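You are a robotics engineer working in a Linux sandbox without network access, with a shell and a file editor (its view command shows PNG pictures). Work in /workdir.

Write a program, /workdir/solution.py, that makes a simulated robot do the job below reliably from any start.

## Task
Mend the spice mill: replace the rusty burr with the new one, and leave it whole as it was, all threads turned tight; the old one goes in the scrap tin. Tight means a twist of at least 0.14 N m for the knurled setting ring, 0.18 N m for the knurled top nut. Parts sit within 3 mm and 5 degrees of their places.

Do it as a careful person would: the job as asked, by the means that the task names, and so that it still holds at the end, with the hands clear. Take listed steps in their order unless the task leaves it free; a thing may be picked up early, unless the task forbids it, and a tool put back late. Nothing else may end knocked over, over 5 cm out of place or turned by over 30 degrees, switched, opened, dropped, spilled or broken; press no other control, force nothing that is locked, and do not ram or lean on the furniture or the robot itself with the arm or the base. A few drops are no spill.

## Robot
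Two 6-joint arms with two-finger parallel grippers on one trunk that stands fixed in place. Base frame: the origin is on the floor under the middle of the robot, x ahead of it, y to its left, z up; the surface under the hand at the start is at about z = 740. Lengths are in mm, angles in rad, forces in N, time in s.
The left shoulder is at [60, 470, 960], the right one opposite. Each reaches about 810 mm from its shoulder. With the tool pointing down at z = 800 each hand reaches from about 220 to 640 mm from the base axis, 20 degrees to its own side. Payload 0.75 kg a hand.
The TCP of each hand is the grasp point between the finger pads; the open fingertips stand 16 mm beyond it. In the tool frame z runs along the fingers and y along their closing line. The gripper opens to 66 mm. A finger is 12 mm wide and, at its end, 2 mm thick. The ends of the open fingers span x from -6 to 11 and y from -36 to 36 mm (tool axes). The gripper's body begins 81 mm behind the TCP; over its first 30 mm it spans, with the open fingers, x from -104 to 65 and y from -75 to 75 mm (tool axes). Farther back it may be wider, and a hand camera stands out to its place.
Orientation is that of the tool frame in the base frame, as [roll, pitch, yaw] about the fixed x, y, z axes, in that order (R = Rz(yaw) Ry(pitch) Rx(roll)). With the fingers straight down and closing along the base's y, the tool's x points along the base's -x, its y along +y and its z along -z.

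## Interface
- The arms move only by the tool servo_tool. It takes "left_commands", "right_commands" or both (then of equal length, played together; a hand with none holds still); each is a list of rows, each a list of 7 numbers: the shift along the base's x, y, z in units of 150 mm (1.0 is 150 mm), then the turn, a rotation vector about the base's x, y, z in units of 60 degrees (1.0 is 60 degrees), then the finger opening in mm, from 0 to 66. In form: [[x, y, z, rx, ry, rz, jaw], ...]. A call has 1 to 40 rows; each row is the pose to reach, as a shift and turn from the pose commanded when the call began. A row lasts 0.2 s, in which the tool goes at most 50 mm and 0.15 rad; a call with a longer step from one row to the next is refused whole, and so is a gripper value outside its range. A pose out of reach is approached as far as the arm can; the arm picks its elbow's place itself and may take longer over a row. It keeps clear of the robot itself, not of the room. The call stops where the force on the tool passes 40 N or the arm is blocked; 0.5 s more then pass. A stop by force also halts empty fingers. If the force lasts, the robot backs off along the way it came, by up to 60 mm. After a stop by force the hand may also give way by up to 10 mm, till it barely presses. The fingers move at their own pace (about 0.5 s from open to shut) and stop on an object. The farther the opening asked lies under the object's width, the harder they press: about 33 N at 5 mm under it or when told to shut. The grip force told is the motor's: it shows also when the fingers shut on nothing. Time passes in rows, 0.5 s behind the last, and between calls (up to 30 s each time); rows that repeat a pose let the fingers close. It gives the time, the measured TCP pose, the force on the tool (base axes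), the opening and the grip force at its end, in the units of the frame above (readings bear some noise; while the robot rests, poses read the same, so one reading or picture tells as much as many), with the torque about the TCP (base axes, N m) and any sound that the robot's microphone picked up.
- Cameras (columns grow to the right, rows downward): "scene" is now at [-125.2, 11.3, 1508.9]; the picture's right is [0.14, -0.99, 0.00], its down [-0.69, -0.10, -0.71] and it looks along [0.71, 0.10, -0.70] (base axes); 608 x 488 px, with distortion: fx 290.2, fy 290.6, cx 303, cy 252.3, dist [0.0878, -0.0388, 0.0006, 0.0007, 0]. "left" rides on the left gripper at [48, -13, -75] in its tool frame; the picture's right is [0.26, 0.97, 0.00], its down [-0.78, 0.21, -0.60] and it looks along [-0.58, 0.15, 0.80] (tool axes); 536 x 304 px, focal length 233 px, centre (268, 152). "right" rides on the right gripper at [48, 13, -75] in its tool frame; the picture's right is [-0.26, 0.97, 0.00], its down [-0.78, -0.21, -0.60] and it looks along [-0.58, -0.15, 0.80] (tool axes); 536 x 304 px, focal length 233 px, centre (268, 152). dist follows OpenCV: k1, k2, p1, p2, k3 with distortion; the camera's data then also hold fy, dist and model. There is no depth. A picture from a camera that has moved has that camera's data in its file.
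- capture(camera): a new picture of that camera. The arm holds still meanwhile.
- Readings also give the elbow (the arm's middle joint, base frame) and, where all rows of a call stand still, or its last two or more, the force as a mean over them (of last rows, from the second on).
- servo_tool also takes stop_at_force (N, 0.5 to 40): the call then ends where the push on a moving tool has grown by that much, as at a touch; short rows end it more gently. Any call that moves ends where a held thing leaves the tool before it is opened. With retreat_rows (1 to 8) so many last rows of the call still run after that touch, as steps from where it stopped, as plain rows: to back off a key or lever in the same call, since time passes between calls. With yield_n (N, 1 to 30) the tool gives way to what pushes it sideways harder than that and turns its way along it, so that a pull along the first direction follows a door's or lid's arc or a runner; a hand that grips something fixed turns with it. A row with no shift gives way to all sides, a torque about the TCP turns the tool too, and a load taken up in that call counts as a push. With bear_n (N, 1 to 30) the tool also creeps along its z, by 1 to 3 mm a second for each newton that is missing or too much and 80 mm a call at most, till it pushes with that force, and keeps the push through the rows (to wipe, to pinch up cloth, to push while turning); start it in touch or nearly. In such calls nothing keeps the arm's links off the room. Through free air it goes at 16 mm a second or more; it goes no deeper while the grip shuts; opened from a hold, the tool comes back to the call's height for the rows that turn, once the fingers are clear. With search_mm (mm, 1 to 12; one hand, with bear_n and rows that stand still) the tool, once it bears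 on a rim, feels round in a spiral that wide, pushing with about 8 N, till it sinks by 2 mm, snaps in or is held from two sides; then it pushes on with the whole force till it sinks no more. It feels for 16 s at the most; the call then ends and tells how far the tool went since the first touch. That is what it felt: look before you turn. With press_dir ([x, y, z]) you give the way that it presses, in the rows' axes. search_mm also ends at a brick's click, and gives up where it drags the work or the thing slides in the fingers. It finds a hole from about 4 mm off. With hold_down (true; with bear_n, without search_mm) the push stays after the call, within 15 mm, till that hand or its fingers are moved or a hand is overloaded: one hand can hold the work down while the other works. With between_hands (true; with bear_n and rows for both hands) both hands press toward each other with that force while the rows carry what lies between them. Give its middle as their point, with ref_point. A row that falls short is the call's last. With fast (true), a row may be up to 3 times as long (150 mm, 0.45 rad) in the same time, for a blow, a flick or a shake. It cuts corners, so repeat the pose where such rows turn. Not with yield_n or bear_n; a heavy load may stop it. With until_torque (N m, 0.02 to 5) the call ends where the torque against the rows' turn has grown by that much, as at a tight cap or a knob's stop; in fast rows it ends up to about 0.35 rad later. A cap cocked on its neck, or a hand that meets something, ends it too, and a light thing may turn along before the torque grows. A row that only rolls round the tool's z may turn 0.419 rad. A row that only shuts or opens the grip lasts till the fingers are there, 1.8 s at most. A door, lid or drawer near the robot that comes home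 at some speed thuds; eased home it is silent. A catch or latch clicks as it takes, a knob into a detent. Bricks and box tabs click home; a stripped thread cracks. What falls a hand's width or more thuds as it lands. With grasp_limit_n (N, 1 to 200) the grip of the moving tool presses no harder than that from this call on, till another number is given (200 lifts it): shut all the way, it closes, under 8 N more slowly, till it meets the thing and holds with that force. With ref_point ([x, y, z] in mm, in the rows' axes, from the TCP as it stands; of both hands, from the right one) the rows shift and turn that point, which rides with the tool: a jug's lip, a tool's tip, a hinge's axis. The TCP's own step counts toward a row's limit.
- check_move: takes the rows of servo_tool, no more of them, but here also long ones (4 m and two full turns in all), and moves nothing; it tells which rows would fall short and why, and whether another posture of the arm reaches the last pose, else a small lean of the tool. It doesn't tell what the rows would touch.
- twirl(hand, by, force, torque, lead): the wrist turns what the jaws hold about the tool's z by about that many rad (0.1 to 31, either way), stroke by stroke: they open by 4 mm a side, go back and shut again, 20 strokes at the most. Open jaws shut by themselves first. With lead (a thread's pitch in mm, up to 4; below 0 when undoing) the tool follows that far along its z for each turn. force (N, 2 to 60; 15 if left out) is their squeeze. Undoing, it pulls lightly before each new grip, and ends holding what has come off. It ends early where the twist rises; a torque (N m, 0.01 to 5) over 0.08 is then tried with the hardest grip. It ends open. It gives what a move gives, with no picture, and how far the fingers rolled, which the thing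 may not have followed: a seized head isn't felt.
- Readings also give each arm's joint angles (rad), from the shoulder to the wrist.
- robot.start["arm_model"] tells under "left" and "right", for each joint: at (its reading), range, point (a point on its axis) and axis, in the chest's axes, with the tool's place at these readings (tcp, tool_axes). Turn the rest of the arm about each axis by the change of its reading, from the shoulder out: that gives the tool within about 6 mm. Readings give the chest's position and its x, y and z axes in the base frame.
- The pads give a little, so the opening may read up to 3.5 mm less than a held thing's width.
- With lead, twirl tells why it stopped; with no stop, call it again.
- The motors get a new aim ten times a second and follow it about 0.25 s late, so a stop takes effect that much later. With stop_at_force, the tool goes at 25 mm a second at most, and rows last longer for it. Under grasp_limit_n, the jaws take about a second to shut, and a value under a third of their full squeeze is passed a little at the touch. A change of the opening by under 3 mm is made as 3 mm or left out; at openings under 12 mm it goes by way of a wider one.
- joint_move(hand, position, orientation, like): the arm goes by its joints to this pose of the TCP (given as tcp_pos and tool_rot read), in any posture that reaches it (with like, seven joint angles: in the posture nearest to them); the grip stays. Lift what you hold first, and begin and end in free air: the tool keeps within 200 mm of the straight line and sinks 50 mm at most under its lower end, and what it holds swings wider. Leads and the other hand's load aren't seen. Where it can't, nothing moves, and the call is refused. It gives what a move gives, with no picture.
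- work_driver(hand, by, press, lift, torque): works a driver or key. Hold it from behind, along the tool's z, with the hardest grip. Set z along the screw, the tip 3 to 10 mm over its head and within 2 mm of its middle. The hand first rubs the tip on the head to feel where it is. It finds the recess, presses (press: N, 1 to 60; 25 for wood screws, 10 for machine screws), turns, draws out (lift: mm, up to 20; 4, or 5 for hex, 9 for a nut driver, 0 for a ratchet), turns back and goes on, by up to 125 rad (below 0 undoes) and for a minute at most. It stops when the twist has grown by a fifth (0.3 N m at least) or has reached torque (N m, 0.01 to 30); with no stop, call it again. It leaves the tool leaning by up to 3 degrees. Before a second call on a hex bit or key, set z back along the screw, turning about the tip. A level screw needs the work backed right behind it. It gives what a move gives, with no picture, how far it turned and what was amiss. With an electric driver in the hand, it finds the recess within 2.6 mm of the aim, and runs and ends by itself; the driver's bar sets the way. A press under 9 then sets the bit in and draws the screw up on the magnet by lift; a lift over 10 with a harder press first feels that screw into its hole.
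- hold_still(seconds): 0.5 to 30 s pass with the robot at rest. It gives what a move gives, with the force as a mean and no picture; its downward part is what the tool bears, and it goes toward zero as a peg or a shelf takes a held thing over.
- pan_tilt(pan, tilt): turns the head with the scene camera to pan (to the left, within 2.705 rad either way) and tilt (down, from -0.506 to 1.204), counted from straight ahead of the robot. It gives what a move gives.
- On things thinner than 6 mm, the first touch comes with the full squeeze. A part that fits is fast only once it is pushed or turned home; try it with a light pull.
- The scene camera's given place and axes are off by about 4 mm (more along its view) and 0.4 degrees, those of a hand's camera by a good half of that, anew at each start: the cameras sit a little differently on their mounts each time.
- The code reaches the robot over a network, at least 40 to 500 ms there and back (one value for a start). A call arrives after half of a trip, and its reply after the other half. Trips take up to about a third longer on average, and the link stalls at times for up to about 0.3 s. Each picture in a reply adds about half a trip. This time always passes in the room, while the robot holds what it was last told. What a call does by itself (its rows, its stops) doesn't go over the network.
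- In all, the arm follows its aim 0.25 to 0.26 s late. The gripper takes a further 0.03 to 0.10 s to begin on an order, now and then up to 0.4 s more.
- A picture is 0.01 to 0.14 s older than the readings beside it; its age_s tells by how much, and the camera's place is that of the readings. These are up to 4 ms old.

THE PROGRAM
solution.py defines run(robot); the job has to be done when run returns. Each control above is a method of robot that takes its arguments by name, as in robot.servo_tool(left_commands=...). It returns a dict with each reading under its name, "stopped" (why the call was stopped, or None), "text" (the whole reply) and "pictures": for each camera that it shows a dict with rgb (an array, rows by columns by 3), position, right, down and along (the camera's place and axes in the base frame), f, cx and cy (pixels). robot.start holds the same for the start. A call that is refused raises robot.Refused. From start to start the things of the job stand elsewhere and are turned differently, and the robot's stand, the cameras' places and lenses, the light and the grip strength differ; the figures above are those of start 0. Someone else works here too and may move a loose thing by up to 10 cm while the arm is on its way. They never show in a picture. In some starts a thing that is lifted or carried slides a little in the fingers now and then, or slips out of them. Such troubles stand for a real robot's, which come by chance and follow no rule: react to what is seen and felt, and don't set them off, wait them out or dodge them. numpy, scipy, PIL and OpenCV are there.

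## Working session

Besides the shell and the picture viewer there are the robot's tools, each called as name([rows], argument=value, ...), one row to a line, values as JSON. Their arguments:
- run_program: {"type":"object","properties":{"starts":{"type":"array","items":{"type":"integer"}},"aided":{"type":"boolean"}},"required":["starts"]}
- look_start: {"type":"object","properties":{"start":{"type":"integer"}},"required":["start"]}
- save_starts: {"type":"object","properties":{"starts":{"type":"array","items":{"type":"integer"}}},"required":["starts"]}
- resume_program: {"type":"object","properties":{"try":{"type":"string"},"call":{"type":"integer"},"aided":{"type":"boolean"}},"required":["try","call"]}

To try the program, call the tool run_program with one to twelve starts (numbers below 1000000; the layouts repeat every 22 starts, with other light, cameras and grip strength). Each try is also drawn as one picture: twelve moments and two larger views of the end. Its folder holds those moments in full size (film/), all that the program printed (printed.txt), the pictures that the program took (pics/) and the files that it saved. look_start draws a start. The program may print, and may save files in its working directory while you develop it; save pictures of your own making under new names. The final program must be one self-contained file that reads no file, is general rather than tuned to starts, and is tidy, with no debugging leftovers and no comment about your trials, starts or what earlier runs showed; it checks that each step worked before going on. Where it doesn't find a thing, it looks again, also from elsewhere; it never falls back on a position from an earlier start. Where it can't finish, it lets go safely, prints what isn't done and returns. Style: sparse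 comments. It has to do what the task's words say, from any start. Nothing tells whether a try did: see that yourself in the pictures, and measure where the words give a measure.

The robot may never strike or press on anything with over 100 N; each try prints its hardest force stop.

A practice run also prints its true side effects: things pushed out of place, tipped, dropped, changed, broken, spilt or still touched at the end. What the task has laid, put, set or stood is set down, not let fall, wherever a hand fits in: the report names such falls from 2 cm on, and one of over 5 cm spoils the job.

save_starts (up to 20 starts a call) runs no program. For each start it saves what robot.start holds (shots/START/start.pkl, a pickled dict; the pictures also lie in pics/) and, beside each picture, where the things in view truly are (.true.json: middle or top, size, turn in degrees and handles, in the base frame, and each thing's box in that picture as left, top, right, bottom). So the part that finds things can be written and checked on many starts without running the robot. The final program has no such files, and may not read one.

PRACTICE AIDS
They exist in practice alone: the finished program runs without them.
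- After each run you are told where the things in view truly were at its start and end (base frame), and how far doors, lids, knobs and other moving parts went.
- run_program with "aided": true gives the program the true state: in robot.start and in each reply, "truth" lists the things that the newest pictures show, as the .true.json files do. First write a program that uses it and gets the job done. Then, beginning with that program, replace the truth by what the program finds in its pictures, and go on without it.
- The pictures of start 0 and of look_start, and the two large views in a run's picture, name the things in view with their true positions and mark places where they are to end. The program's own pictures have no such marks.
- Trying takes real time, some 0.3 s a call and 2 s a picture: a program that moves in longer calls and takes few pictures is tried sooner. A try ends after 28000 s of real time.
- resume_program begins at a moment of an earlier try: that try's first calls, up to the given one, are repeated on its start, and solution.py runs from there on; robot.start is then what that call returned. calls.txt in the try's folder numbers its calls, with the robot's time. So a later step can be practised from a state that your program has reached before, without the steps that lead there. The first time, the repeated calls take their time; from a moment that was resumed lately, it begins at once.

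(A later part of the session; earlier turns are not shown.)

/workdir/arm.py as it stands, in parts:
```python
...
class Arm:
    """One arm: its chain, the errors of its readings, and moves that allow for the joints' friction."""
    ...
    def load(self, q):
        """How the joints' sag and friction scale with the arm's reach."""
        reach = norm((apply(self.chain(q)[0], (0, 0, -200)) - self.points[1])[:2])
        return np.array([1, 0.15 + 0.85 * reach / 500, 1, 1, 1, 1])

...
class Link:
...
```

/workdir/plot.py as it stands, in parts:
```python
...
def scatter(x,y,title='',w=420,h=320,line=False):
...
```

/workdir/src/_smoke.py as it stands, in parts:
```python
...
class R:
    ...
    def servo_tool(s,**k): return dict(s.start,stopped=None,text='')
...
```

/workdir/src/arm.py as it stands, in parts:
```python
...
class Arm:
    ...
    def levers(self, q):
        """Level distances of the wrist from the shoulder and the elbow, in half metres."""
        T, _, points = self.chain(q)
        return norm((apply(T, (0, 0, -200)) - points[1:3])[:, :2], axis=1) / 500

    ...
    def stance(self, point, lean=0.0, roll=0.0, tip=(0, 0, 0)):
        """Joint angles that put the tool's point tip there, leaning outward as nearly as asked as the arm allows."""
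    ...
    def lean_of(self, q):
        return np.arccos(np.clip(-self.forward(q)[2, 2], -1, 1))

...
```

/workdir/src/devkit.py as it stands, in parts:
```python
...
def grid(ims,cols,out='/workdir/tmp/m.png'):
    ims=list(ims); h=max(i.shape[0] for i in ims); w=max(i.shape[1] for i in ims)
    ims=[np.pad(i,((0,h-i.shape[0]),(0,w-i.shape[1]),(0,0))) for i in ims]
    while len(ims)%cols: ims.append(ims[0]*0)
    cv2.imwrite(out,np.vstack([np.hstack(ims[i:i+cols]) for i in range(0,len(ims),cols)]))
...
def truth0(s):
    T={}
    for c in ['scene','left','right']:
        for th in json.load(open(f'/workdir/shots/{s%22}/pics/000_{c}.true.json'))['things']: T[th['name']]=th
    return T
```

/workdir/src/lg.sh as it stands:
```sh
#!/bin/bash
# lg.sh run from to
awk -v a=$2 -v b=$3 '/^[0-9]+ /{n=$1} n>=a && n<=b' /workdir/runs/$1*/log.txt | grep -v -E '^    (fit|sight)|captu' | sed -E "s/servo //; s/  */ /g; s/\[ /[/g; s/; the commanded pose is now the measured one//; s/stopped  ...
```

```bash
cd /workdir; cat > solution.py <<'E'
import numpy as np
np.set_printoptions(precision=3,suppress=True,linewidth=200)
def run(robot):
    r=robot.start; q0=np.array(r['left_joint angles']); p0=np.array(r['left_tcp_pos'])
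    def show(t,r): print(t,r['time'],(np.array(r['left_tcp_pos'])-p0).round(1),((np.array(r['left_joint angles'])-q0)*1e3).round(0)[[0,1,3,4,5,6]].astype(int),r['left_ft_force'])
    def S(t,rows): show(t,robot.servo_tool(left_commands=rows))
    Z=[0]*6
    for j in (60,43.8,60,43.8): S('jaw',[Z+[j]])
    for j in (60,43.8): S('0+jaw',[Z+[103.8-j],Z+[j]])
    for a in (-.1,.1,-.1,.1): S('roll .1',[[0,0,0,0,0,a,43.8]])
    for a in (-.01,.01): S('roll .01',[[0,0,0,0,0,a,43.8]])
    for a in (-1,1,-1,1): S('roll 1',[[0,0,0,0,0,a*k/3,43.8] for k in (1,2,3)])
    for j in (60,43.8): S('jaw',[Z+[j]])
    for k in range(8): S('dn',[[0,0,-1/150,0,0,0,43.8]])
    for k in range(12): S('up',[[0,0,1/150,0,0,0,43.8]])
E
cd src; cat > _r.py <<'E'
from devkit import *
from arm import *
class R:
    start=pickle.load(open('/workdir/shots/1/start.pkl','rb'))
L=Link(R()); A=[Arm(L,'left'),Arm(L,'right')]
for s in range(22):
    T=truth0(s); m=T['spice mill body']['centre'][:2]; out=[]
    for a in A:
        d=norm(np.array(m)-a.points[0,:2])
        try: q=a.stance(np.array([*m,922.]),0,0); out.append('%3.0f elbow %.2f lean %.2f'%(d,q[2],a.lean_of(q)))
        except Trouble: out.append('%3.0f no'%d)
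    print(s,m,*out,sep=' | ')
E
python _r.py
```

```text
0 | [511.0, 243.0] | 505 elbow 1.21 lean 0.00 | 844 no
1 | [456.0, 97.0] | 544 elbow 0.91 lean 0.00 | 692 elbow 0.42 lean 0.55
2 | [547.0, 230.0] | 543 elbow 0.92 lean 0.00 | 853 no
3 | [456.0, 102.0] | 541 elbow 0.94 lean 0.00 | 696 elbow 0.55 lean 0.60
4 | [499.0, 115.0] | 565 elbow 0.69 lean 0.00 | 731 elbow 0.30 lean 0.75
5 | [412.0, 86.0] | 521 elbow 1.10 lean 0.00 | 658 elbow 0.51 lean 0.40
6 | [501.0, 172.0] | 532 elbow 1.01 lean 0.00 | 779 no
7 | [392.0, 25.0] | 555 elbow 0.80 lean 0.00 | 596 elbow 0.52 lean 0.10
8 | [523.0, 166.0] | 554 elbow 0.81 lean 0.00 | 787 no
9 | [469.0, 118.0] | 540 elbow 0.95 lean 0.00 | 716 elbow 0.50 lean 0.70
10 | [455.0, 133.0] | 519 elbow 1.11 lean 0.00 | 721 elbow 0.38 lean 0.70
11 | [453.0, 125.0] | 523 elbow 1.08 lean 0.00 | 713 elbow 0.33 lean 0.65
12 | [415.0, 60.0] | 542 elbow 0.92 lean 0.00 | 638 elbow 0.50 lean 0.30
13 | [484.0, 169.0] | 520 elbow 1.10 lean 0.00 | 767 no
14 | [455.0, 67.0] | 564 elbow 0.69 lean 0.00 | 667 elbow 0.54 lean 0.45
15 | [494.0, 123.0] | 556 elbow 0.79 lean 0.00 | 735 elbow 0.47 lean 0.80
16 | [404.0, 11.0] | 574 elbow 0.55 lean 0.00 | 591 elbow 0.38 lean 0.05
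17 | [479.0, 191.0] | 504 elbow 1.21 lean 0.00 | 783 no
18 | [515.0, 239.0] | 510 elbow 1.17 lean 0.00 | 842 no
19 | [485.0, 159.0] | 527 elbow 1.05 lean 0.00 | 759 elbow 0.43 lean 0.95
20 | [460.0, 74.0] | 563 elbow 0.71 lean 0.00 | 675 elbow 0.28 lean 0.45
21 | [461.0, 79.0] | 560 elbow 0.75 lean 0.00 | 680 elbow 0.47 lean 0.50
```

resume_program(try="022_start14", call=94)

```text
start 14: the program ran to its end; ended at 238 s after 38 calls; force stops 0; side effects: none; picture: runs/025_start14/film.png
truly, at the start (base frame, mm): spice mill body middle [455.0, 67.0, 826.0], turned -147.0 degrees; new burr middle [397.0, -139.0, 761.0], turned -56.0 degrees; mill hopper middle [455.0, 67.0, 850.0], turned -147.0 degrees; mill crank middle [489.0, 88.0, 907.0], turned -147.0 degrees; knurled setting ring middle [455.0, 67.0, 884.0], turned -147.0 degrees; knurled top nut middle [455.0, 67.0, 910.0], turned -147.0 degrees; rusty burr middle [455.0, 67.0, 827.0], turned -147.0 degrees; scrap tin top [617.0, -221.0, 744.0], turned -89.0 degrees; spare part tray middle [397.0, -139.0, 746.0], turned -56.0 degrees
truly, at the end (base frame, mm): spice mill body middle [455.0, 67.0, 826.0], turned -147.0 degrees; new burr middle [402.0, -135.0, 761.0], turned -56.0 degrees; mill hopper middle [455.0, 67.0, 850.0], turned -147.0 degrees; mill crank middle [489.0, 89.0, 904.0], turned -146.0 degrees; knurled setting ring middle [455.0, 67.0, 884.0], turned -147.0 degrees; knurled top nut middle [455.0, 67.0, 914.0], turned 14.0 degrees; rusty burr middle [455.0, 67.0, 827.0], turned -147.0 degrees; scrap tin top [617.0, -221.0, 744.0], turned -89.0 degrees; spare part tray middle [398.0, -139.0, 746.0], turned -56.0 degrees; spice mill leaflet middle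 [759.0, 75.0, 873.0], turned -95.0 degrees; scrap tin middle [617.0, -221.0, 755.0], turned -89.0 degrees; small yellow t-shirt middle [562.0, 441.0, 774.0], its own corners (two of the hem, then the upper outer ends) [[562.0, 372.0, 742.0], [562.0, 429.0, 741.0], [656.0, 470.0, 741.0], [480.0, 382.0, 745.0]], the middle of its top edge [567.0, 532.0, 741.0], 21% lying open
.8, -3.1, 0.7]
0+jaw 200.8 [-1.   0.8 -1.6] [ 0  0  7  0  2 -7] [-2.0, 2.0, -0.7]
0+jaw 202.2 [-2.4  0.6 -1.5] [ 0  0  5  5  7 -7] [-2.8, 2.4, 0.0]
roll .1 203.4 [-1.7  0.  -1.3] [   0    0    5    3    4 -111] [-1.3, 1.6, 0.1]
roll .1 204.4 [-0.5 -0.5 -1.1] [  0   0   5   2  -2 -17] [2.1, -1.7, -0.3]
roll .1 205.5 [-1.8  0.9  1.5] [   0    0   -5    2   18 -108] [-3.6, 4.2, -1.3]
roll .1 206.5 [ 0.1 -0.1  0.6] [  0   0  -2   0   4 -17] [2.9, -3.3, 1.3]
roll .01 207.5 [-0.1 -0.2 -1. ] [  0   0   4   0  -2 -17] [2.4, -2.5, -0.3]
roll .01 208.6 [-0.1 -0.2 -1.4] [  0   0   5   0  -2 -15] [2.2, -2.7, 0.0]
roll 1 209.8 [-2.1 -0.8  0.3] [   0    5  -10    7   18 -366] [-0.1, 0.9, 0.1]
roll 1 211.4 [ -0.9   2.1 -10.4] [  7   0  37 -23 -22 678] [0.5, -0.9, -0.7]
roll 1 212.8 [-4.8 -1.9  0.6] [   6   12  -23    7   33 -361] [-3.9, 3.5, -0.2]
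roll 1 214.2 [  0.    1.5 -10.1] [  6   1  32 -19 -22 674] [1.1, -1.2, 0.3]
jaw 215.4 [  0.4   1.1 -10.2] [  6  -4  40 -21 -33 679] [4.6, -3.3, 0.1]
jaw 216.7 [-1.2  2.4 -9.9] [  6  -4  40 -19 -22 679] [1.2, -0.6, -0.5]
dn 217.7 [-1.2  2.3 -9.6] [  6  -4  40 -19 -22 679] [-0.7, -1.0, -1.1]
dn 218.9 [-0.5  1.5 -9.5] [  6  -5  40 -19 -28 679] [2.6, -2.1, 1.0]
dn 219.9 [-0.2  1.  -9.4] [  6  -5  40 -19 -29 679] [1.7, -1.5, 0.2]
dn 221.0 [  0.    0.9 -10.6] [  6  -5  46 -19 -38 679] [3.6, -3.8, 0.8]
dn 222.0 [ -0.4   0.9 -12.4] [  6  -5  53 -19 -43 679] [3.9, -4.7, -0.1]
dn 223.1 [ -0.5   0.9 -12.3] [  7  -7  53 -19 -43 679] [4.3, -3.3, -0.5]
dn 224.1 [ -0.2   0.6 -12.3] [  7  -7  54 -19 -47 679] [3.8, -2.4, 0.0]
dn 225.0 [ -0.4   0.8 -15.1] [  7  -7  63 -19 -54 679] [4.1, -3.7, 0.9]
up 226.1 [ -0.6   0.9 -15.4] [  7  -7  65 -19 -54 679] [3.5, -3.6, 0.0]
up 227.1 [ -1.2   1.5 -15.3] [  7  -7  65 -19 -50 679] [1.6, -1.5, 0.0]
up 228.1 [ -1.9   1.7 -15.1] [  7  -9  65 -19 -47 679] [0.0, -0.5, -0.3]
up 229.2 [ -2.2   2.  -14.8] [  7  -9  65 -19 -43 681] [1.0, -0.5, -0.7]
up 230.2 [ -1.9   1.7 -11.5] [  7  -9  53 -19 -35 681] [-1.6, 1.9, -1.3]
up 231.2 [ -1.8   1.6 -11.2] [  7  -9  53 -19 -35 681] [0.8, -1.7, -0.6]
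up 232.3 [ -2.    1.8 -10.9] [  7  -9  53 -19 -33 681] [-0.3, 0.0, -0.9]
up 233.3 [ -2.    1.7 -10.7] [  7  -9  53 -19 -33 681] [0.0, -1.0, -1.1]
up 234.3 [ -2.5   2.3 -10. ] [  7  -9  51 -19 -28 681] [0.2, 0.9, -2.0]
up 235.3 [-3.   2.4 -9.5] [  7  -9  49 -19 -24 681] [-2.0, 0.3, -0.8]
up 236.3 [-2.6  2.3 -8.3] [  7  -9  46 -19 -21 681] [-0.5, 0.0, -1.1]
up 237.3 [-2.7  2.3 -7.9] [  7 -11  44 -19 -21 681] [0.4, -0.1, -0.6]
```

```bash
cd /workdir; head -8 runs/025_start14/printed.txt; cat > solution.py <<'E'
import numpy as np, cv2
np.set_printoptions(precision=3,suppress=True,linewidth=200)
def rot(v): return cv2.Rodrigues(np.array(v,float))[0]
def run(robot):
    r=robot.start; q0=np.array(r['left_joint angles']); p0=np.array(r['left_tcp_pos'])
    def show(t,r): print(t,r['time'],(np.array(r['left_tcp_pos'])-p0).round(1),((np.array(r['left_joint angles'])-q0)*1e3).round(0)[[0,1,3,4,5,6]].astype(int),r['left_ft_force'])
    def S(t,rows): show(t,robot.servo_tool(left_commands=rows))
    Z=[0]*6
    u=(p0-[60,470,0])*[1,1,0]; u/=np.linalg.norm(u)
    for k in [1]*6+[-1]*12+[1]*6: S('rad %+d'%k,[[*(u*k*0.5/150),0,0,0,43.8]])
    for k in [1,-1]*3: S('tiny %+d'%k,[[*(u*k*0.02/150),0,0,0,43.8]])
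    for k in [1,-1]*3: S('out/back %+d'%k,[[*(u*k*3/150),0,0,0,43.8],Z+[43.8]])
E
```

```text
jaw 195.7 [-0.4  0.4 -0.1] [ 0  0  0  0  4 -3] [0.1, 0.5, 0.0]
jaw 196.9 [-0.5  0.3 -0.1] [ 0  0  0  0  5 -7] [-0.3, 0.5, 0.4]
jaw 198.2 [-1.2  1.   0.2] [ 0  0  0  0 11 -7] [-2.6, 2.3, -1.1]
jaw 199.4 [-0.1 -0.3 -1.8] [ 0  0  7  0 -5 -7] [2.8, -3.1, 0.7]
0+jaw 200.8 [-1.   0.8 -1.6] [ 0  0  7  0  2 -7] [-2.0, 2.0, -0.7]
0+jaw 202.2 [-2.4  0.6 -1.5] [ 0  0  5  5  7 -7] [-2.8, 2.4, 0.0]
roll .1 203.4 [-1.7  0.  -1.3] [   0    0    5    3    4 -111] [-1.3, 1.6, 0.1]
roll .1 204.4 [-0.5 -0.5 -1.1] [  0   0   5   2  -2 -17] [2.1, -1.7, -0.3]
```

resume_program(try="022_start14", call=94)

```text
start 14: the program ran to its end; ended at 233 s after 36 calls; force stops 0; side effects: none; picture: runs/026_start14/film.png
truly, at the start (base frame, mm): spice mill body middle [455.0, 67.0, 826.0], turned -147.0 degrees; new burr middle [397.0, -139.0, 761.0], turned -56.0 degrees; mill hopper middle [455.0, 67.0, 850.0], turned -147.0 degrees; mill crank middle [489.0, 88.0, 907.0], turned -147.0 degrees; knurled setting ring middle [455.0, 67.0, 884.0], turned -147.0 degrees; knurled top nut middle [455.0, 67.0, 910.0], turned -147.0 degrees; rusty burr middle [455.0, 67.0, 827.0], turned -147.0 degrees; scrap tin top [617.0, -221.0, 744.0], turned -89.0 degrees; spare part tray middle [397.0, -139.0, 746.0], turned -56.0 degrees
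truly, at the end (base frame, mm): spice mill body middle [455.0, 67.0, 826.0], turned -147.0 degrees; new burr middle [402.0, -135.0, 761.0], turned -56.0 degrees; mill hopper middle [455.0, 67.0, 850.0], turned -147.0 degrees; mill crank middle [489.0, 89.0, 904.0], turned -146.0 degrees; knurled setting ring middle [455.0, 67.0, 884.0], turned -147.0 degrees; knurled top nut middle [455.0, 67.0, 914.0], turned 14.0 degrees; rusty burr middle [455.0, 67.0, 827.0], turned -147.0 degrees; scrap tin top [617.0, -221.0, 744.0], turned -89.0 degrees; spare part tray middle [398.0, -139.0, 746.0], turned -56.0 degrees; spice mill leaflet middle [759.0, 75.0, 873.0], turned -95.0 degrees; scrap tin middle [617.0, -221.0, 755.0], turned -89.0 degrees; small yellow t-shirt middle [562.0, 441.0, 774.0], its own corners (two of the hem, then the upper outer ends) [[562.0, 372.0, 742.0], [562.0, 429.0, 741.0], [656.0, 470.0, 741.0], [480.0, 382.0, 745.0]], the middle of its top edge [567.0, 532.0, 741.0], 21% lying open
rad +1 196.5 [-0.8  0.6  0.3] [ 0  0  0  0  9 -1] [-2.9, 2.8, -1.0]
rad +1 197.5 [-0.7  0.4  0.4] [ 0  0 -2  0  9 -1] [-4.0, 2.7, -1.0]
rad +1 198.5 [-0.2 -0.1  1.3] [  0   5 -12   0  14  -1] [-3.6, 4.3, -1.6]
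rad +1 199.5 [-0.1 -0.2  1.3] [  0   5 -14   0  14  -1] [-4.3, 3.9, -0.9]
rad +1 200.5 [ 0.7 -1.2  0.9] [  0  12 -28   0  21  -1] [-4.1, 4.2, -1.0]
rad -1 201.5 [ 0.8 -1.3  1. ] [  0  14 -28   0  21  -1] [-3.6, 3.8, -1.1]
rad -1 202.5 [ 0.8 -1.4  1. ] [  0  14 -30   0  21  -1] [-1.8, 3.0, -0.9]
rad -1 203.8 [ 1.1 -1.8  0.2] [  0  14 -24   0  14  -1] [1.0, -0.1, 1.0]
rad -1 204.8 [ 0.8 -1.8 -0.4] [  0  12 -23   0  12  -1] [2.4, -2.0, 1.6]
rad -1 205.9 [ 0.1 -0.9 -3.5] [  0  12 -12   0   7  -1] [2.0, -1.3, 0.8]
rad -1 206.9 [-0.1 -0.5 -5. ] [ 0 12 -7  0  5 -1] [3.3, -4.0, 0.6]
rad -1 208.0 [-0.8  0.1 -8.1] [ 0 12  5  0 -2 -3] [4.6, -3.1, 0.8]
rad -1 209.0 [-0.9  0.1 -8.3] [ 0 10  7  0 -2 -3] [4.0, -4.0, 0.1]
rad -1 210.1 [ -2.2   1.3 -10.6] [  0   5  26   0 -12  -3] [3.8, -3.3, -0.5]
rad -1 211.1 [-2.   1.5 -9.9] [  0   3  28   0 -12  -3] [4.1, -5.7, -0.2]
rad -1 212.1 [-2.1  1.6 -9.5] [  0   1  30   0 -12  -3] [4.8, -4.8, 0.2]
rad -1 213.1 [-2.3  1.7 -9.5] [  0   0  32   0 -12  -3] [5.2, -4.7, 0.6]
rad +1 214.1 [-2.4  1.8 -9.4] [  0   0  32   0 -12  -3] [5.0, -4.1, 0.1]
rad +1 215.1 [-2.9  1.9 -9.3] [  0   0  32   0 -12  -3] [4.2, -3.6, 1.0]
rad +1 216.1 [-3.2  2.2 -9.1] [  0   0  32   0 -10  -3] [0.0, 0.0, -1.1]
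rad +1 217.2 [-3.1  2.5 -8.9] [ 0  0 32  0 -7 -3] [-1.1, 0.8, -1.5]
rad +1 218.2 [-2.6  1.7 -6.3] [ 0  0 23  0 -3 -3] [-2.3, 1.9, -1.5]
rad +1 219.3 [-2.5  1.6 -6. ] [ 0  0 21  0 -3 -3] [-2.8, 1.7, -1.2]
tiny +1 220.3 [-2.5  1.7 -5.8] [ 0  0 21  0 -3 -3] [-2.1, 1.5, -0.7]
tiny -1 221.3 [-2.4  1.6 -5.6] [ 0  0 21  0 -3 -3] [-2.1, 2.1, -1.5]
tiny +1 222.3 [-2.3  1.5 -5.4] [ 0  0 19  0 -3 -3] [-1.9, 1.9, -0.3]
tiny -1 223.3 [-2.2  1.3 -5.4] [ 0  0 19  0 -3 -3] [-1.7, 0.5, -0.6]
tiny +1 224.3 [-2.2  1.2 -5.3] [ 0  0 19  0 -3 -3] [-2.0, 1.4, -0.9]
tiny -1 225.3 [-2.1  1.2 -5.1] [ 0  0 18  0 -3 -3] [-1.9, 0.8, -0.9]
out/back +1 226.5 [-0.7 -0.5 -0.5] [ 0  0  2  0  0 -3] [1.9, -2.1, 1.2]
out/back -1 227.8 [-2.6  1.5 -5. ] [ 0  0 18  0  0 -3] [-2.9, 2.0, -0.7]
out/back +1 229.0 [-1.2  0.  -1.6] [ 0  0  7  0  0 -3] [2.9, -2.7, 1.0]
out/back -1 230.2 [-3.1  2.  -6.8] [ 0  0 25  0 -3 -3] [-2.5, 2.0, -0.9]
out/back +1 231.5 [-0.6 -0.4 -1.7] [ 0  0  5  0 -2 -3] [2.1, -3.1, 0.3]
out/back -1 232.7 [-2.5  1.4 -8.9] [  0   0  32   2 -12  -3] [0.7, -0.6, 0.2]
```

```bash
cd /workdir/src; cat > _m4.py <<'E'
from devkit import *
from arm import *
sys.path.insert(0,'/workdir'); from plot import scatter
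class R:
    start=pickle.load(open('/workdir/shots/1/start.pkl','rb'))
L=Link(R()); A={'left':Arm(L,'left'),'right':Arm(L,'right')}
ims=[]
np.set_printoptions(precision=1)
for j in range(6):
    X=[];b=[];S=[];K=[]
    for k,run in enumerate(sorted(glob.glob('/workdir/runs/022*'))):
        for m in pickle.load(open(run+'/moves.pkl','rb')):
            if m['by']!='go' or not m['free'] or m['q'][2]<0.85: continue
            aims=m['aims']; prev=aims[-2] if len(aims)>1 else m['aim0']
            d=m['q'][j]-m['q0'][j]; last=aims[-1][j]-prev[j]
            if abs(d)<0.02 or np.sign(last)!=np.sign(d) or abs(last)<0.003: continue
            lv=A[m['side']].levers(m['q']); s=np.sign(d)
            X.append([1,lv[0]-1 if j==1 else lv[1]-.5 if j==2 else np.cos(m['q'][5]) if j==4 else np.sin(m['q'][5]),s,s*(lv[0]-1),last]); b.append(aims[-1][j]-m['q'][j]); S.append(last); K.append(k)
    X=np.array(X);b=np.array(b);S=np.array(S);K=np.array(K)
    x=np.linalg.lstsq(X,b,rcond=None)[0]
    r=b-X@x
    print(j,x*1e3,'sd %.1f'%(r.std()*1e3),len(b),'per start sag',np.array([r[K==k].mean() for k in range(6)])*1e3,'drag',np.array([(r*np.sign(S))[K==k].mean() for k in range(6)])*1e3)
    ims.append(scatter(S,(b-X[:,:2]@x[:2])*1e3,'j%d'%j))
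grid(ims,3)
E
python _m4.py
```

```text
0 [ -0.2  -0.2   1.7 -14.8 -26.2] sd 3.8 90 per start sag [ 0.3  1.1 -1.7 -0.6  0.4  0.2] drag [-0.1  0.9 -0.3  1.3  0.1 -1.5]
1 [-22.8 -18.9  12.3  17.2  70.8] sd 4.0 150 per start sag [-0.2 -0.3  0.9  0.1 -0.7  0.5] drag [ 0.9  0.6 -0.6 -0.5  0.4 -1.1]
2 [-10.4 -42.6   6.1  -0.5  62.6] sd 6.4 167 per start sag [-0.6 -1.  -0.7  0.9  0.9  0.3] drag [ 0.5 -1.2 -0.3  1.5 -0.1 -0.4]
3 [  5.3   0.4  -4.7 -23.6 105.4] sd 5.7 31 per start sag [ 0.8  0.   1.6  0.1  1.2 -2.7] drag [ 0.   0.8  2.1  0.7  1.  -3.3]
4 [ 4.4 -2.5 -0.4 -2.5 68.3] sd 5.1 163 per start sag [ 0.9  2.3  0.8 -1.2 -0.6 -1.7] drag [ 0.2 -0.3 -0.6 -0.  -0.   0.5]
5 [ 0.3 -0.6  2.6 -4.7 46.5] sd 5.4 95 per start sag [-0.9  1.5  1.3  1.8  1.2 -2.8] drag [-1.7  1.4  1.9  0.9 -0.8 -0.3]
```

View /workdir/tmp/m.png

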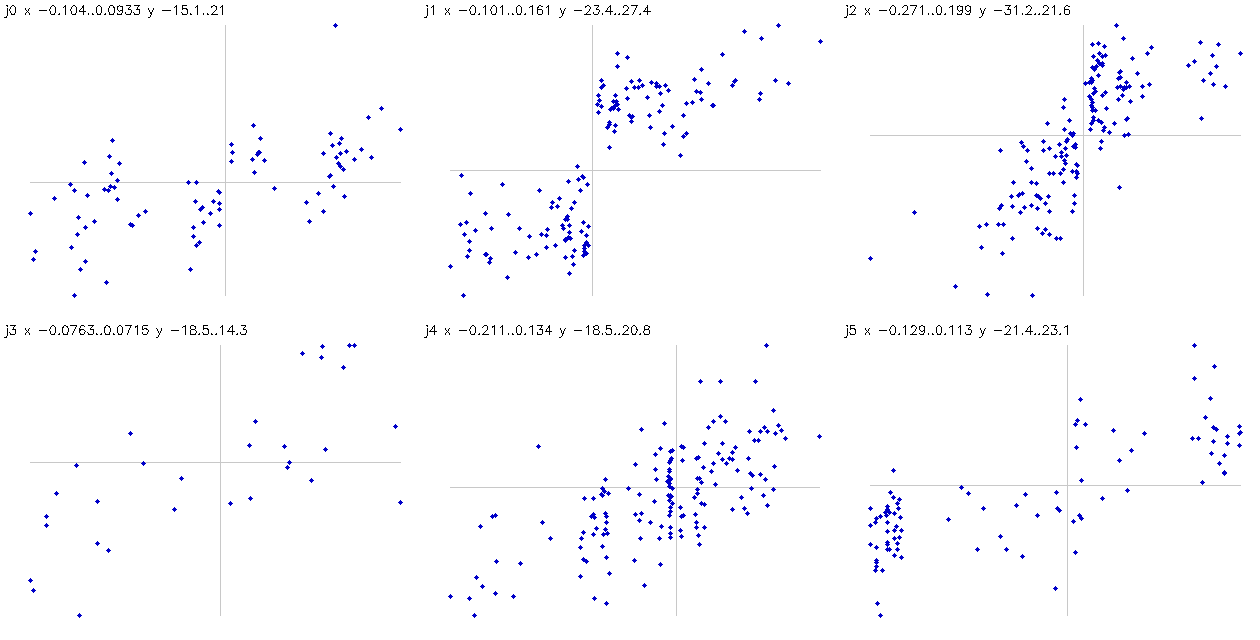

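```bash
cd /workdir; for s in 7 8 12 6; do echo "=== $s"; src/lg.sh 021_start$s 1 1000 230 | tail -9; done; echo; grep -n "hand search" -B6 runs/021_start13/out.txt | cut -c1-200; tail -3 runs/021_start11/out.txt runs/021_start13/out.txt runs/021_start9/out.txt | cut -c1-200
```

```text
=== 7
284 473.6 l 3 p [310.2 -77.9 777.4] j6 -0.00 F [-0.4 1.4 0.2] Tz 0.0 o 37.9
285 474.9 l 3 p [310.7 -78.5 778.5] j6 -0.00 F [-1.6 3.1 0.1] Tz -0.01 o 37.9
286 476.2 l 2 p [310.5 -78.8 778.7] j6 -0.00 F [-0.5 0.3 -0.3] Tz 0.0 o 18.9
 shut miss [-0.29 -0.59 0.13]
287 477.8 l 7 p [311.1 -78.8 904.1] j6 0.00 F [0. -0.9 -2.4] Tz -0.05 o 0.0 STOP5: the held thing left the tool
 * #287 478s > STOP5: the held thing left the tool
288 478.7 anchor p [311.2 -79.3 904.5] j6 0.00 F [1.8 -5. 0.7] Tz 0.01 o 0.0
 * #288 479s ERROR <run_path>.Slipped: the new burr left the fingers
 * #288 479s end, wall 621
=== 8
401 709.0 l 3 p [353.6 212.9 758.1] j6 -1.21 F [0.6 -1.2 -0.3] Tz -0.05 o 41.0
402 710.5 l 2 p [353.6 212.4 758.2] j6 -1.21 F [0.1 0.9 0.6] Tz -0.01 o 22.0
 shut miss [-0.15 0.41 0.75]
403 712.6 l 7 p [355.8 212.9 935.1] j6 -1.21 F [0.9 0.4 -1.8] Tz 0.0 o 0.0 heard: thud STOP7: the held thing left the tool
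 * #403 713s > heard: thud
 * #403 713s > STOP7: the held thing left the tool
404 713.6 anchor p [355.4 212.9 935.3] j6 -1.22 F [0.3 1.1 -0.1] Tz 0.06 o 0.0
 * #404 714s ERROR <run_path>.Slipped: the crank left the fingers
 * #404 714s end, wall 931
=== 12
 shut miss [0.59 0.63 0.11]
157 303.3 l 15 p [408.5 60.2 901.8] j6 2.69 F [1.6 -2.8 1.8] Tz -0.05 o 34.6
158 304.5 l 2 p [408.2 59.9 909. ] j6 2.69 F [1. -0.8 -2.6] Tz 0.04 o 34.6
 * #158 304s loose True
159 306.1 l 3 p [406.4 59.5 939.3] j6 2.71 F [-1.4 1.7 -0.5] Tz -0.06 o 0.0 STOP3: the held thing left the tool
 * #159 306s > STOP3: the held thing left the tool
160 307.0 anchor p [405.8 59.6 938.9] j6 2.71 F [1.9 -1.4 -0.8] Tz -0.04 o 0.0
 * #160 307s ERROR <run_path>.Slipped: the setting ring left the fingers
 * #160 307s end, wall 455
=== 6
 * #244 469s located rusty burr [409.0 58.5 740.0] yaw -148.0 TRUE#244 [403.0, 50.0] foot 740.0 yaw -160.0 tilt 0
245 472.3 r 5 p [408. 54.3 813.8] j6 -0.15 F [3.5 3.6 -0.7] Tz 0.0 o 38.1
246 473.6 r 2 p [408. 53.8 777.9] j6 -0.08 F [0.3 1.3 0.4] Tz -0.04 o 38.1
247 475.2 r 3 p [406.8 54.1 776.5] j6 -0.08 F [0.3 0.2 -0.3] Tz 0.05 o 38.1
248 476.7 r 3 p [406.7 53.9 776.5] j6 -0.08 F [0.5 0.6 -0.3] Tz 0.03 o 38.1
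249 478.2 r 3 p [406.8 54. 776.8] j6 -0.08 F [-1.1 -0.7 -1.2] Tz 0.0 o 38.1
250 479.6 r 2 p [407.2 55.8 780.9] j6 -0.08 F [-0.3 -0.3 0.5] Tz -0.01 o 0.0
 * #250 480s ERROR <run_path>.Trouble: the fingers missed the rusty burr
 * #250 480s end, wall 617

46-#272 444s spot new burr [300.0 145.0 740.0] yaw -92.3 tilt 0.0
47-#275 449s grip new burr shift [ 0.88 -0.15  0.38] turn [-0.36  0.48  0.  ] now [299.1 145.5 761.0] yaw 31.7 tilt 0.1 TRUE#275 [296.0, 148.0] foot 758.0 yaw -58.0 tilt 0
48-#281 455s located new burr [299.4 144.7 740.0] yaw 31.5 tilt 0.0 TRUE#281 [296.0, 148.0] foot 740.0 yaw -58.0 tilt 0
49-#288 468s located mill [487.7 171.4 740.0] yaw -57.1 tilt 0.0 TRUE#288 [484.0, 169.0] foot 740.0 yaw -56.0 tilt 0
50-#288 468s == step 10 put_on new burr wall 604
51-#292 473s NOT sighted new burr like 0.02
52:#294 475s hand search new burr [286.1 220.2 740.0] yaw 31.5 tilt 0.0 TRUE#294 [282.0, 218.0] foot 740.0 yaw -59.0 tilt 0tail: option used in invalid context -- 3
```

```bash
cd /workdir; for s in 9 11 13; do tail -n 3 runs/021_start$s/out.txt | cut -c1-200; done; grep -h "slid\|shift \[" runs/021_start*/out.txt | awk '{print $3,$4,$5,$6,$7,$8,$9,$10,$11,$12}' | cut -c1-70 | sort | awk 'NR%3==0' | head -40
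```

```text
<run_path>.Trouble: the setting ring has not caught its thread
#353 542s ERROR <run_path>.Trouble: the setting ring has not caught its thread
#353 542s end, wall 748
<run_path>.Trouble: the top nut does not go on the spindle
#437 718s ERROR <run_path>.Trouble: the top nut does not go on the spindle
#437 718s end, wall 1037
<run_path>.Trouble: the top nut does not go on the spindle
#446 750s ERROR <run_path>.Trouble: the top nut does not go on the spindle
#446 750s end, wall 1046
grip crank shift [-0.06 -0.23 -0.12] turn [ 0.29 0.46
grip crank shift [-2.13 0.41 -0.69] turn [ 0.38 0.61
grip crank shift [-3.08 0.15 -0.62] turn [ 0.16 0.41
grip hopper shift [ 0.5 -0.25 -0.84] turn [-0. 0.46
grip hopper shift [-0.32 0.47 -0.36] turn [-0.18 0.41 0.12]
grip hopper shift [-1.05 0.11 -0.23] turn [0.32 0.3 0.27]
grip new burr shift [ 0.88 -0.15 0.38] turn [-0.36
grip new burr shift [-0.41 0.16 0.29] turn [ 0.34
grip new burr shift [-0.9 0.27 -0.45] turn [ 0.6
grip rusty burr shift [-0.37 0.16 1.11] turn [-0.13 0.99
grip rusty burr shift [-2.53 0.77 1.99] turn [ 0.27
grip rusty burr shift [0. 0. 0.] turn [0. 0.
grip rusty burr shift [0.18 0.16 1.05] turn [-0.5 0.64
grip setting ring shift [-0.08 0.26 0.52] turn [ 0.21
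grip setting ring shift [-1.14 0.11 1.05] turn [0.11 0.56
grip setting ring shift [1.4 0.73 0.83] turn [ 0.17
grip top nut shift [ 2.49 -0.03 0.14] turn [-0.02
grip top nut shift [-0.72 0.09 0.29] turn [ 0.15
grip top nut shift [-1.01 -0.06 1.04] turn [0.06 1.46
grip top nut shift [0.16 0.52 2.78] turn [ 0.29
```

```bash
cd /workdir; echo 9; src/lg.sh 021_start9 335 1000 210; echo 11; src/lg.sh 021_start11 420 1000 260; echo 13; src/lg.sh 021_start13 432 1000 260
```

```text
9
335 506.2 l 1 p [532.2 288.7 796.8] j6 -0.02 F [0.6 0.7 0.2] Tz -0.02 o 66.0
 * #336 506s located setting ring [543.9 282.3 740.0] yaw 78.5 TRUE#336 [541.0, 284.0] foot 740.0 yaw -71.0 tilt 0
337 508.0 l 3 p [544.9 282.1 794.6] j6 -0.03 F [-2.5 1. 0.5] Tz 0.06 o 54.1
338 508.9 l 2 p [544.7 282.2 759.8] j6 -0.02 F [1.1 -0.2 0.5] Tz -0.02 o 54.1
339 510.6 l 2 p [543.2 282. 759.7] j6 -0.02 F [-1.4 0.8 0.6] Tz 0.01 o 34.3
 shut miss [0.65 0.31 -0.71]
340 512.6 l 7 p [543.1 281.7 960.7] j6 -0.04 F [0.1 0.3 -2.4] Tz 0.08 o 34.3
341 518.0 l 24 p [473.3 114.8 962. ] j6 2.69 F [-4. 3. -2.1] Tz 0.0 o 34.3
 * #342 518s grip setting ring shift [-0.2 0.02 -0.1 ] turn [0.05 -0.09 0. ] now [472.8 115.5 942.4] yaw -146.5 tilt 0.8 TRUE#342 [469.0, 118.0] foot 943.0 yaw 65.0 tilt 1
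 * #342 518s held sight mill like 0.69 [473.5 115.4 740.0] yaw -96.7
343 519.6 l 3 p [473.8 114.3 936.6] j6 2.69 F [-0.8 -0.7 -0.5] Tz 0.03 o 34.3
344 520.8 l 3 p [473.7 114.2 924.7] j6 2.69 F [0.6 -0.7 -0.3] Tz 0.0 o 34.3
345 522.1 l 4 p [474.4 113.7 918.7] j6 2.69 F [-1.6 0.2 10.2] Tz -0.01 o 34.3
346 526.8 l 3 SEARCH p [473.2 115.2 905.7] j6 2.69 F [-1.1 0.9 2.5] Tz -0.02 o 34.3 went: [-1.3, 1.6, -13.0] STOP3: sank
347 527.6 anchor p [473.1 115.1 905.7] j6 2.69 F [0.6 0.4 -0.1] Tz 0.03 o 34.3
348 528.6 l 2 p [473.3 115.1 905.6] j6 2.69 F [-7.8 5.7 5.1] Tz 0.02 o 34.3
349 535.2 l 3 SEARCH p [473.6 115.1 902.4] j6 2.69 F [-1.9 0.3 1.5] Tz -0.01 o 34.0 went: [0.4, -0.2, -3.7] STOP3: sank
350 536.0 anchor p [473.4 115. 902.4] j6 2.69 F [2.3 -0.6 -1.1] Tz 0.05 o 34.0
351 536.7 l 1 p [473.4 115.2 902.2] j6 2.69 F [1.7 -0.2 2.2] Tz 0.06 o 34.0
 * #351 537s threaded on, height 142.6
352 540.9 l 18 p [473.3 115.4 902.4] j6 -2.68 F [-0.1 0.4 -0.1] Tz 0.04 o 34.0
353 541.8 l 2 p [472.9 115.2 908. ] j6 -2.69 F [-0.5 0.3 -1.8] Tz 0.02 o 34.0
 * #353 542s loose True
 * #353 542s ERROR <run_path>.Trouble: the setting ring has not caught its thread
 * #353 542s end, wall 748
11
420 646.9 l 5 p [513.5 324.5 800.9] j6 0.04 F [-2.9 0.2 0.5] Tz -0.03 o 66.0
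 * #421 647s located top nut [530.3 319.4 740.0] yaw 37.4 TRUE#421 [532.0, 319.0] foot 740.0 yaw 33.0 tilt 0
422 648.8 l 3 p [530.1 319.2 798.2] j6 0.07 F [-2.2 -0.1 0.3] Tz -0.03 o 43.9
423 649.8 l 2 p [528.5 319.6 758.3] j6 0.03 F [0.4 0.4 0.1] Tz 0.03 o 43.9
424 651.0 l 3 p [531.1 318.5 758.1] j6 0.03 F [1.2 -0.6 0.4] Tz -0.01 o 43.9
425 652.2 l 2 p [531.1 318.8 758.1] j6 0.03 F [-0.8 -0.9 -0.2] Tz -0.04 o 24.7
 shut miss [-0.82 0.61 0.41]
426 654.2 l 7 p [531.7 319.6 958.2] j6 0.07 F [0.9 -1. -3. ] Tz 0.01 o 24.7
427 659.7 l 24 p [451.8 127.9 959.7] j6 2.73 F [-2.8 2.9 -1.6] Tz -0.04 o 24.7
 * #428 660s grip top nut shift [-0.4 -0.12 0.05] turn [-0.05 0.3 -0. ] now [452.2 127.3 941.6] yaw 168.6 tilt 0.7 TRUE#428 [456.0, 125.0] foot 942.0 yaw 164.0 tilt 1
 * #428 660s held sight mill like 0.65 [449.8 125.9 740.0] yaw -139.5
429 661.4 l 3 p [450.6 127.6 938.2] j6 2.74 F [1.1 -0.8 0.3] Tz -0.06 o 24.7
430 662.6 l 3 p [449.5 126.3 933.2] j6 2.74 F [-1. 1.1 -0.4] Tz 0.02 o 24.7
431 664.0 l 4 p [449.1 127.7 924.7] j6 2.74 F [3.3 -2.6 6. ] Tz 0.07 o 24.5
432 680.8 l 3 SEARCH p [449. 127.7 923.7] j6 2.72 F [-2. 2.1 6.4] Tz 0.03 o 24.5 went: [-0.1, 0.0, -1.0]
433 681.6 anchor p [449. 127.6 923.7] j6 2.72 F [1.5 -1.9 0.2] Tz 0.05 o 24.5
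434 698.9 l 3 SEARCH p [450.1 126.7 922.8] j6 2.69 F [-11.7 9.1 9.6] Tz -0.05 o 24.5 went: [0.8, -0.9, -0.6]
435 699.8 anchor p [449.1 127.3 922.8] j6 2.70 F [-0.7 0.4 -2.7] Tz 0.04 o 24.5
436 717.1 l 3 SEARCH p [450.1 126.7 921.7] j6 2.67 F [-7.6 5.7 11.5] Tz -0.04 o 24.5 went: [0.6, -0.6, -0.8]
437 718.0 anchor p [449.7 127.1 921.8] j6 2.67 F [-0.6 0.6 3.3] Tz 0.04 o 24.5
 * #437 718s ERROR <run_path>.Trouble: the top nut does not go on the spindle
 * #437 718s end, wall 1037
13
432 680.8 l 2 p [371. 348. 757.8] j6 -0.03 F [0.9 1.1 -0.2] Tz -0.04 o 43.9
433 682.0 l 3 p [370.7 347.7 757.4] j6 -0.03 F [-0.8 0.6 -0.3] Tz -0.03 o 43.9
434 683.3 l 2 p [371. 348.1 757.5] j6 -0.04 F [-0.9 0. 0.3] Tz 0.01 o 24.8
 shut miss [-0.87 -1.27 1.05]
435 685.4 l 7 p [370.3 349.5 963.1] j6 -0.06 F [0.4 -0.3 -1.4] Tz 0.05 o 24.8
436 690.7 l 23 p [487. 172.6 957.1] j6 2.67 F [-2.3 2.2 -0.9] Tz -0.05 o 24.8
 * #437 691s grip top nut shift [-0.96 -0.04 0.73] turn [-0.02 -0.39 0. ] now [486.6 173.2 938.9] yaw -107.7 tilt 0.9 TRUE#437 [482.0, 172.0] foot 940.0 yaw -95.0 tilt 0
 * #437 691s held sight mill like 0.64 [488.2 171.2 740.0] yaw -59.2
438 692.3 l 2 p [488.3 172.1 932.7] j6 2.67 F [0.2 -0.6 1.1] Tz -0.01 o 24.8
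439 693.6 l 3 p [488. 171.3 933.1] j6 2.67 F [0.6 -0.7 -0.6] Tz 0.01 o 24.8
440 695.1 l 4 p [489. 171. 924.] j6 2.67 F [-1.4 0.7 7.9] Tz 0.0 o 24.8
441 712.0 l 3 SEARCH p [489.9 169.8 922.6] j6 2.68 F [-10.5 9.3 6.6] Tz -0.06 o 24.3 went: [0.7, -1.0, -1.1]
442 712.8 anchor p [489.6 170. 922.8] j6 2.68 F [-3.1 2. -0.9] Tz 0.06 o 24.3
443 730.3 l 3 SEARCH p [489.4 170.3 922. ] j6 2.64 F [-1.3 -0.5 3.9] Tz 0.06 o 24.3 went: [-0.2, 0.2, -0.9]
444 731.2 anchor p [489.3 170.2 922.1] j6 2.64 F [-1.2 -0.1 -2.2] Tz 0.03 o 24.3
445 748.6 l 3 SEARCH p [489.4 170.4 920.9] j6 2.60 F [-5.5 2. 6.2] Tz 0.04 o 24.3 went: [0.0, 0.1, -1.1]
446 749.5 anchor p [489.3 170.3 921. ] j6 2.60 F [-2.4 0.4 0. ] Tz 0.03 o 24.3
 * #446 750s ERROR <run_path>.Trouble: the top nut does not go on the spindle
 * #446 750s end, wall 1046
```

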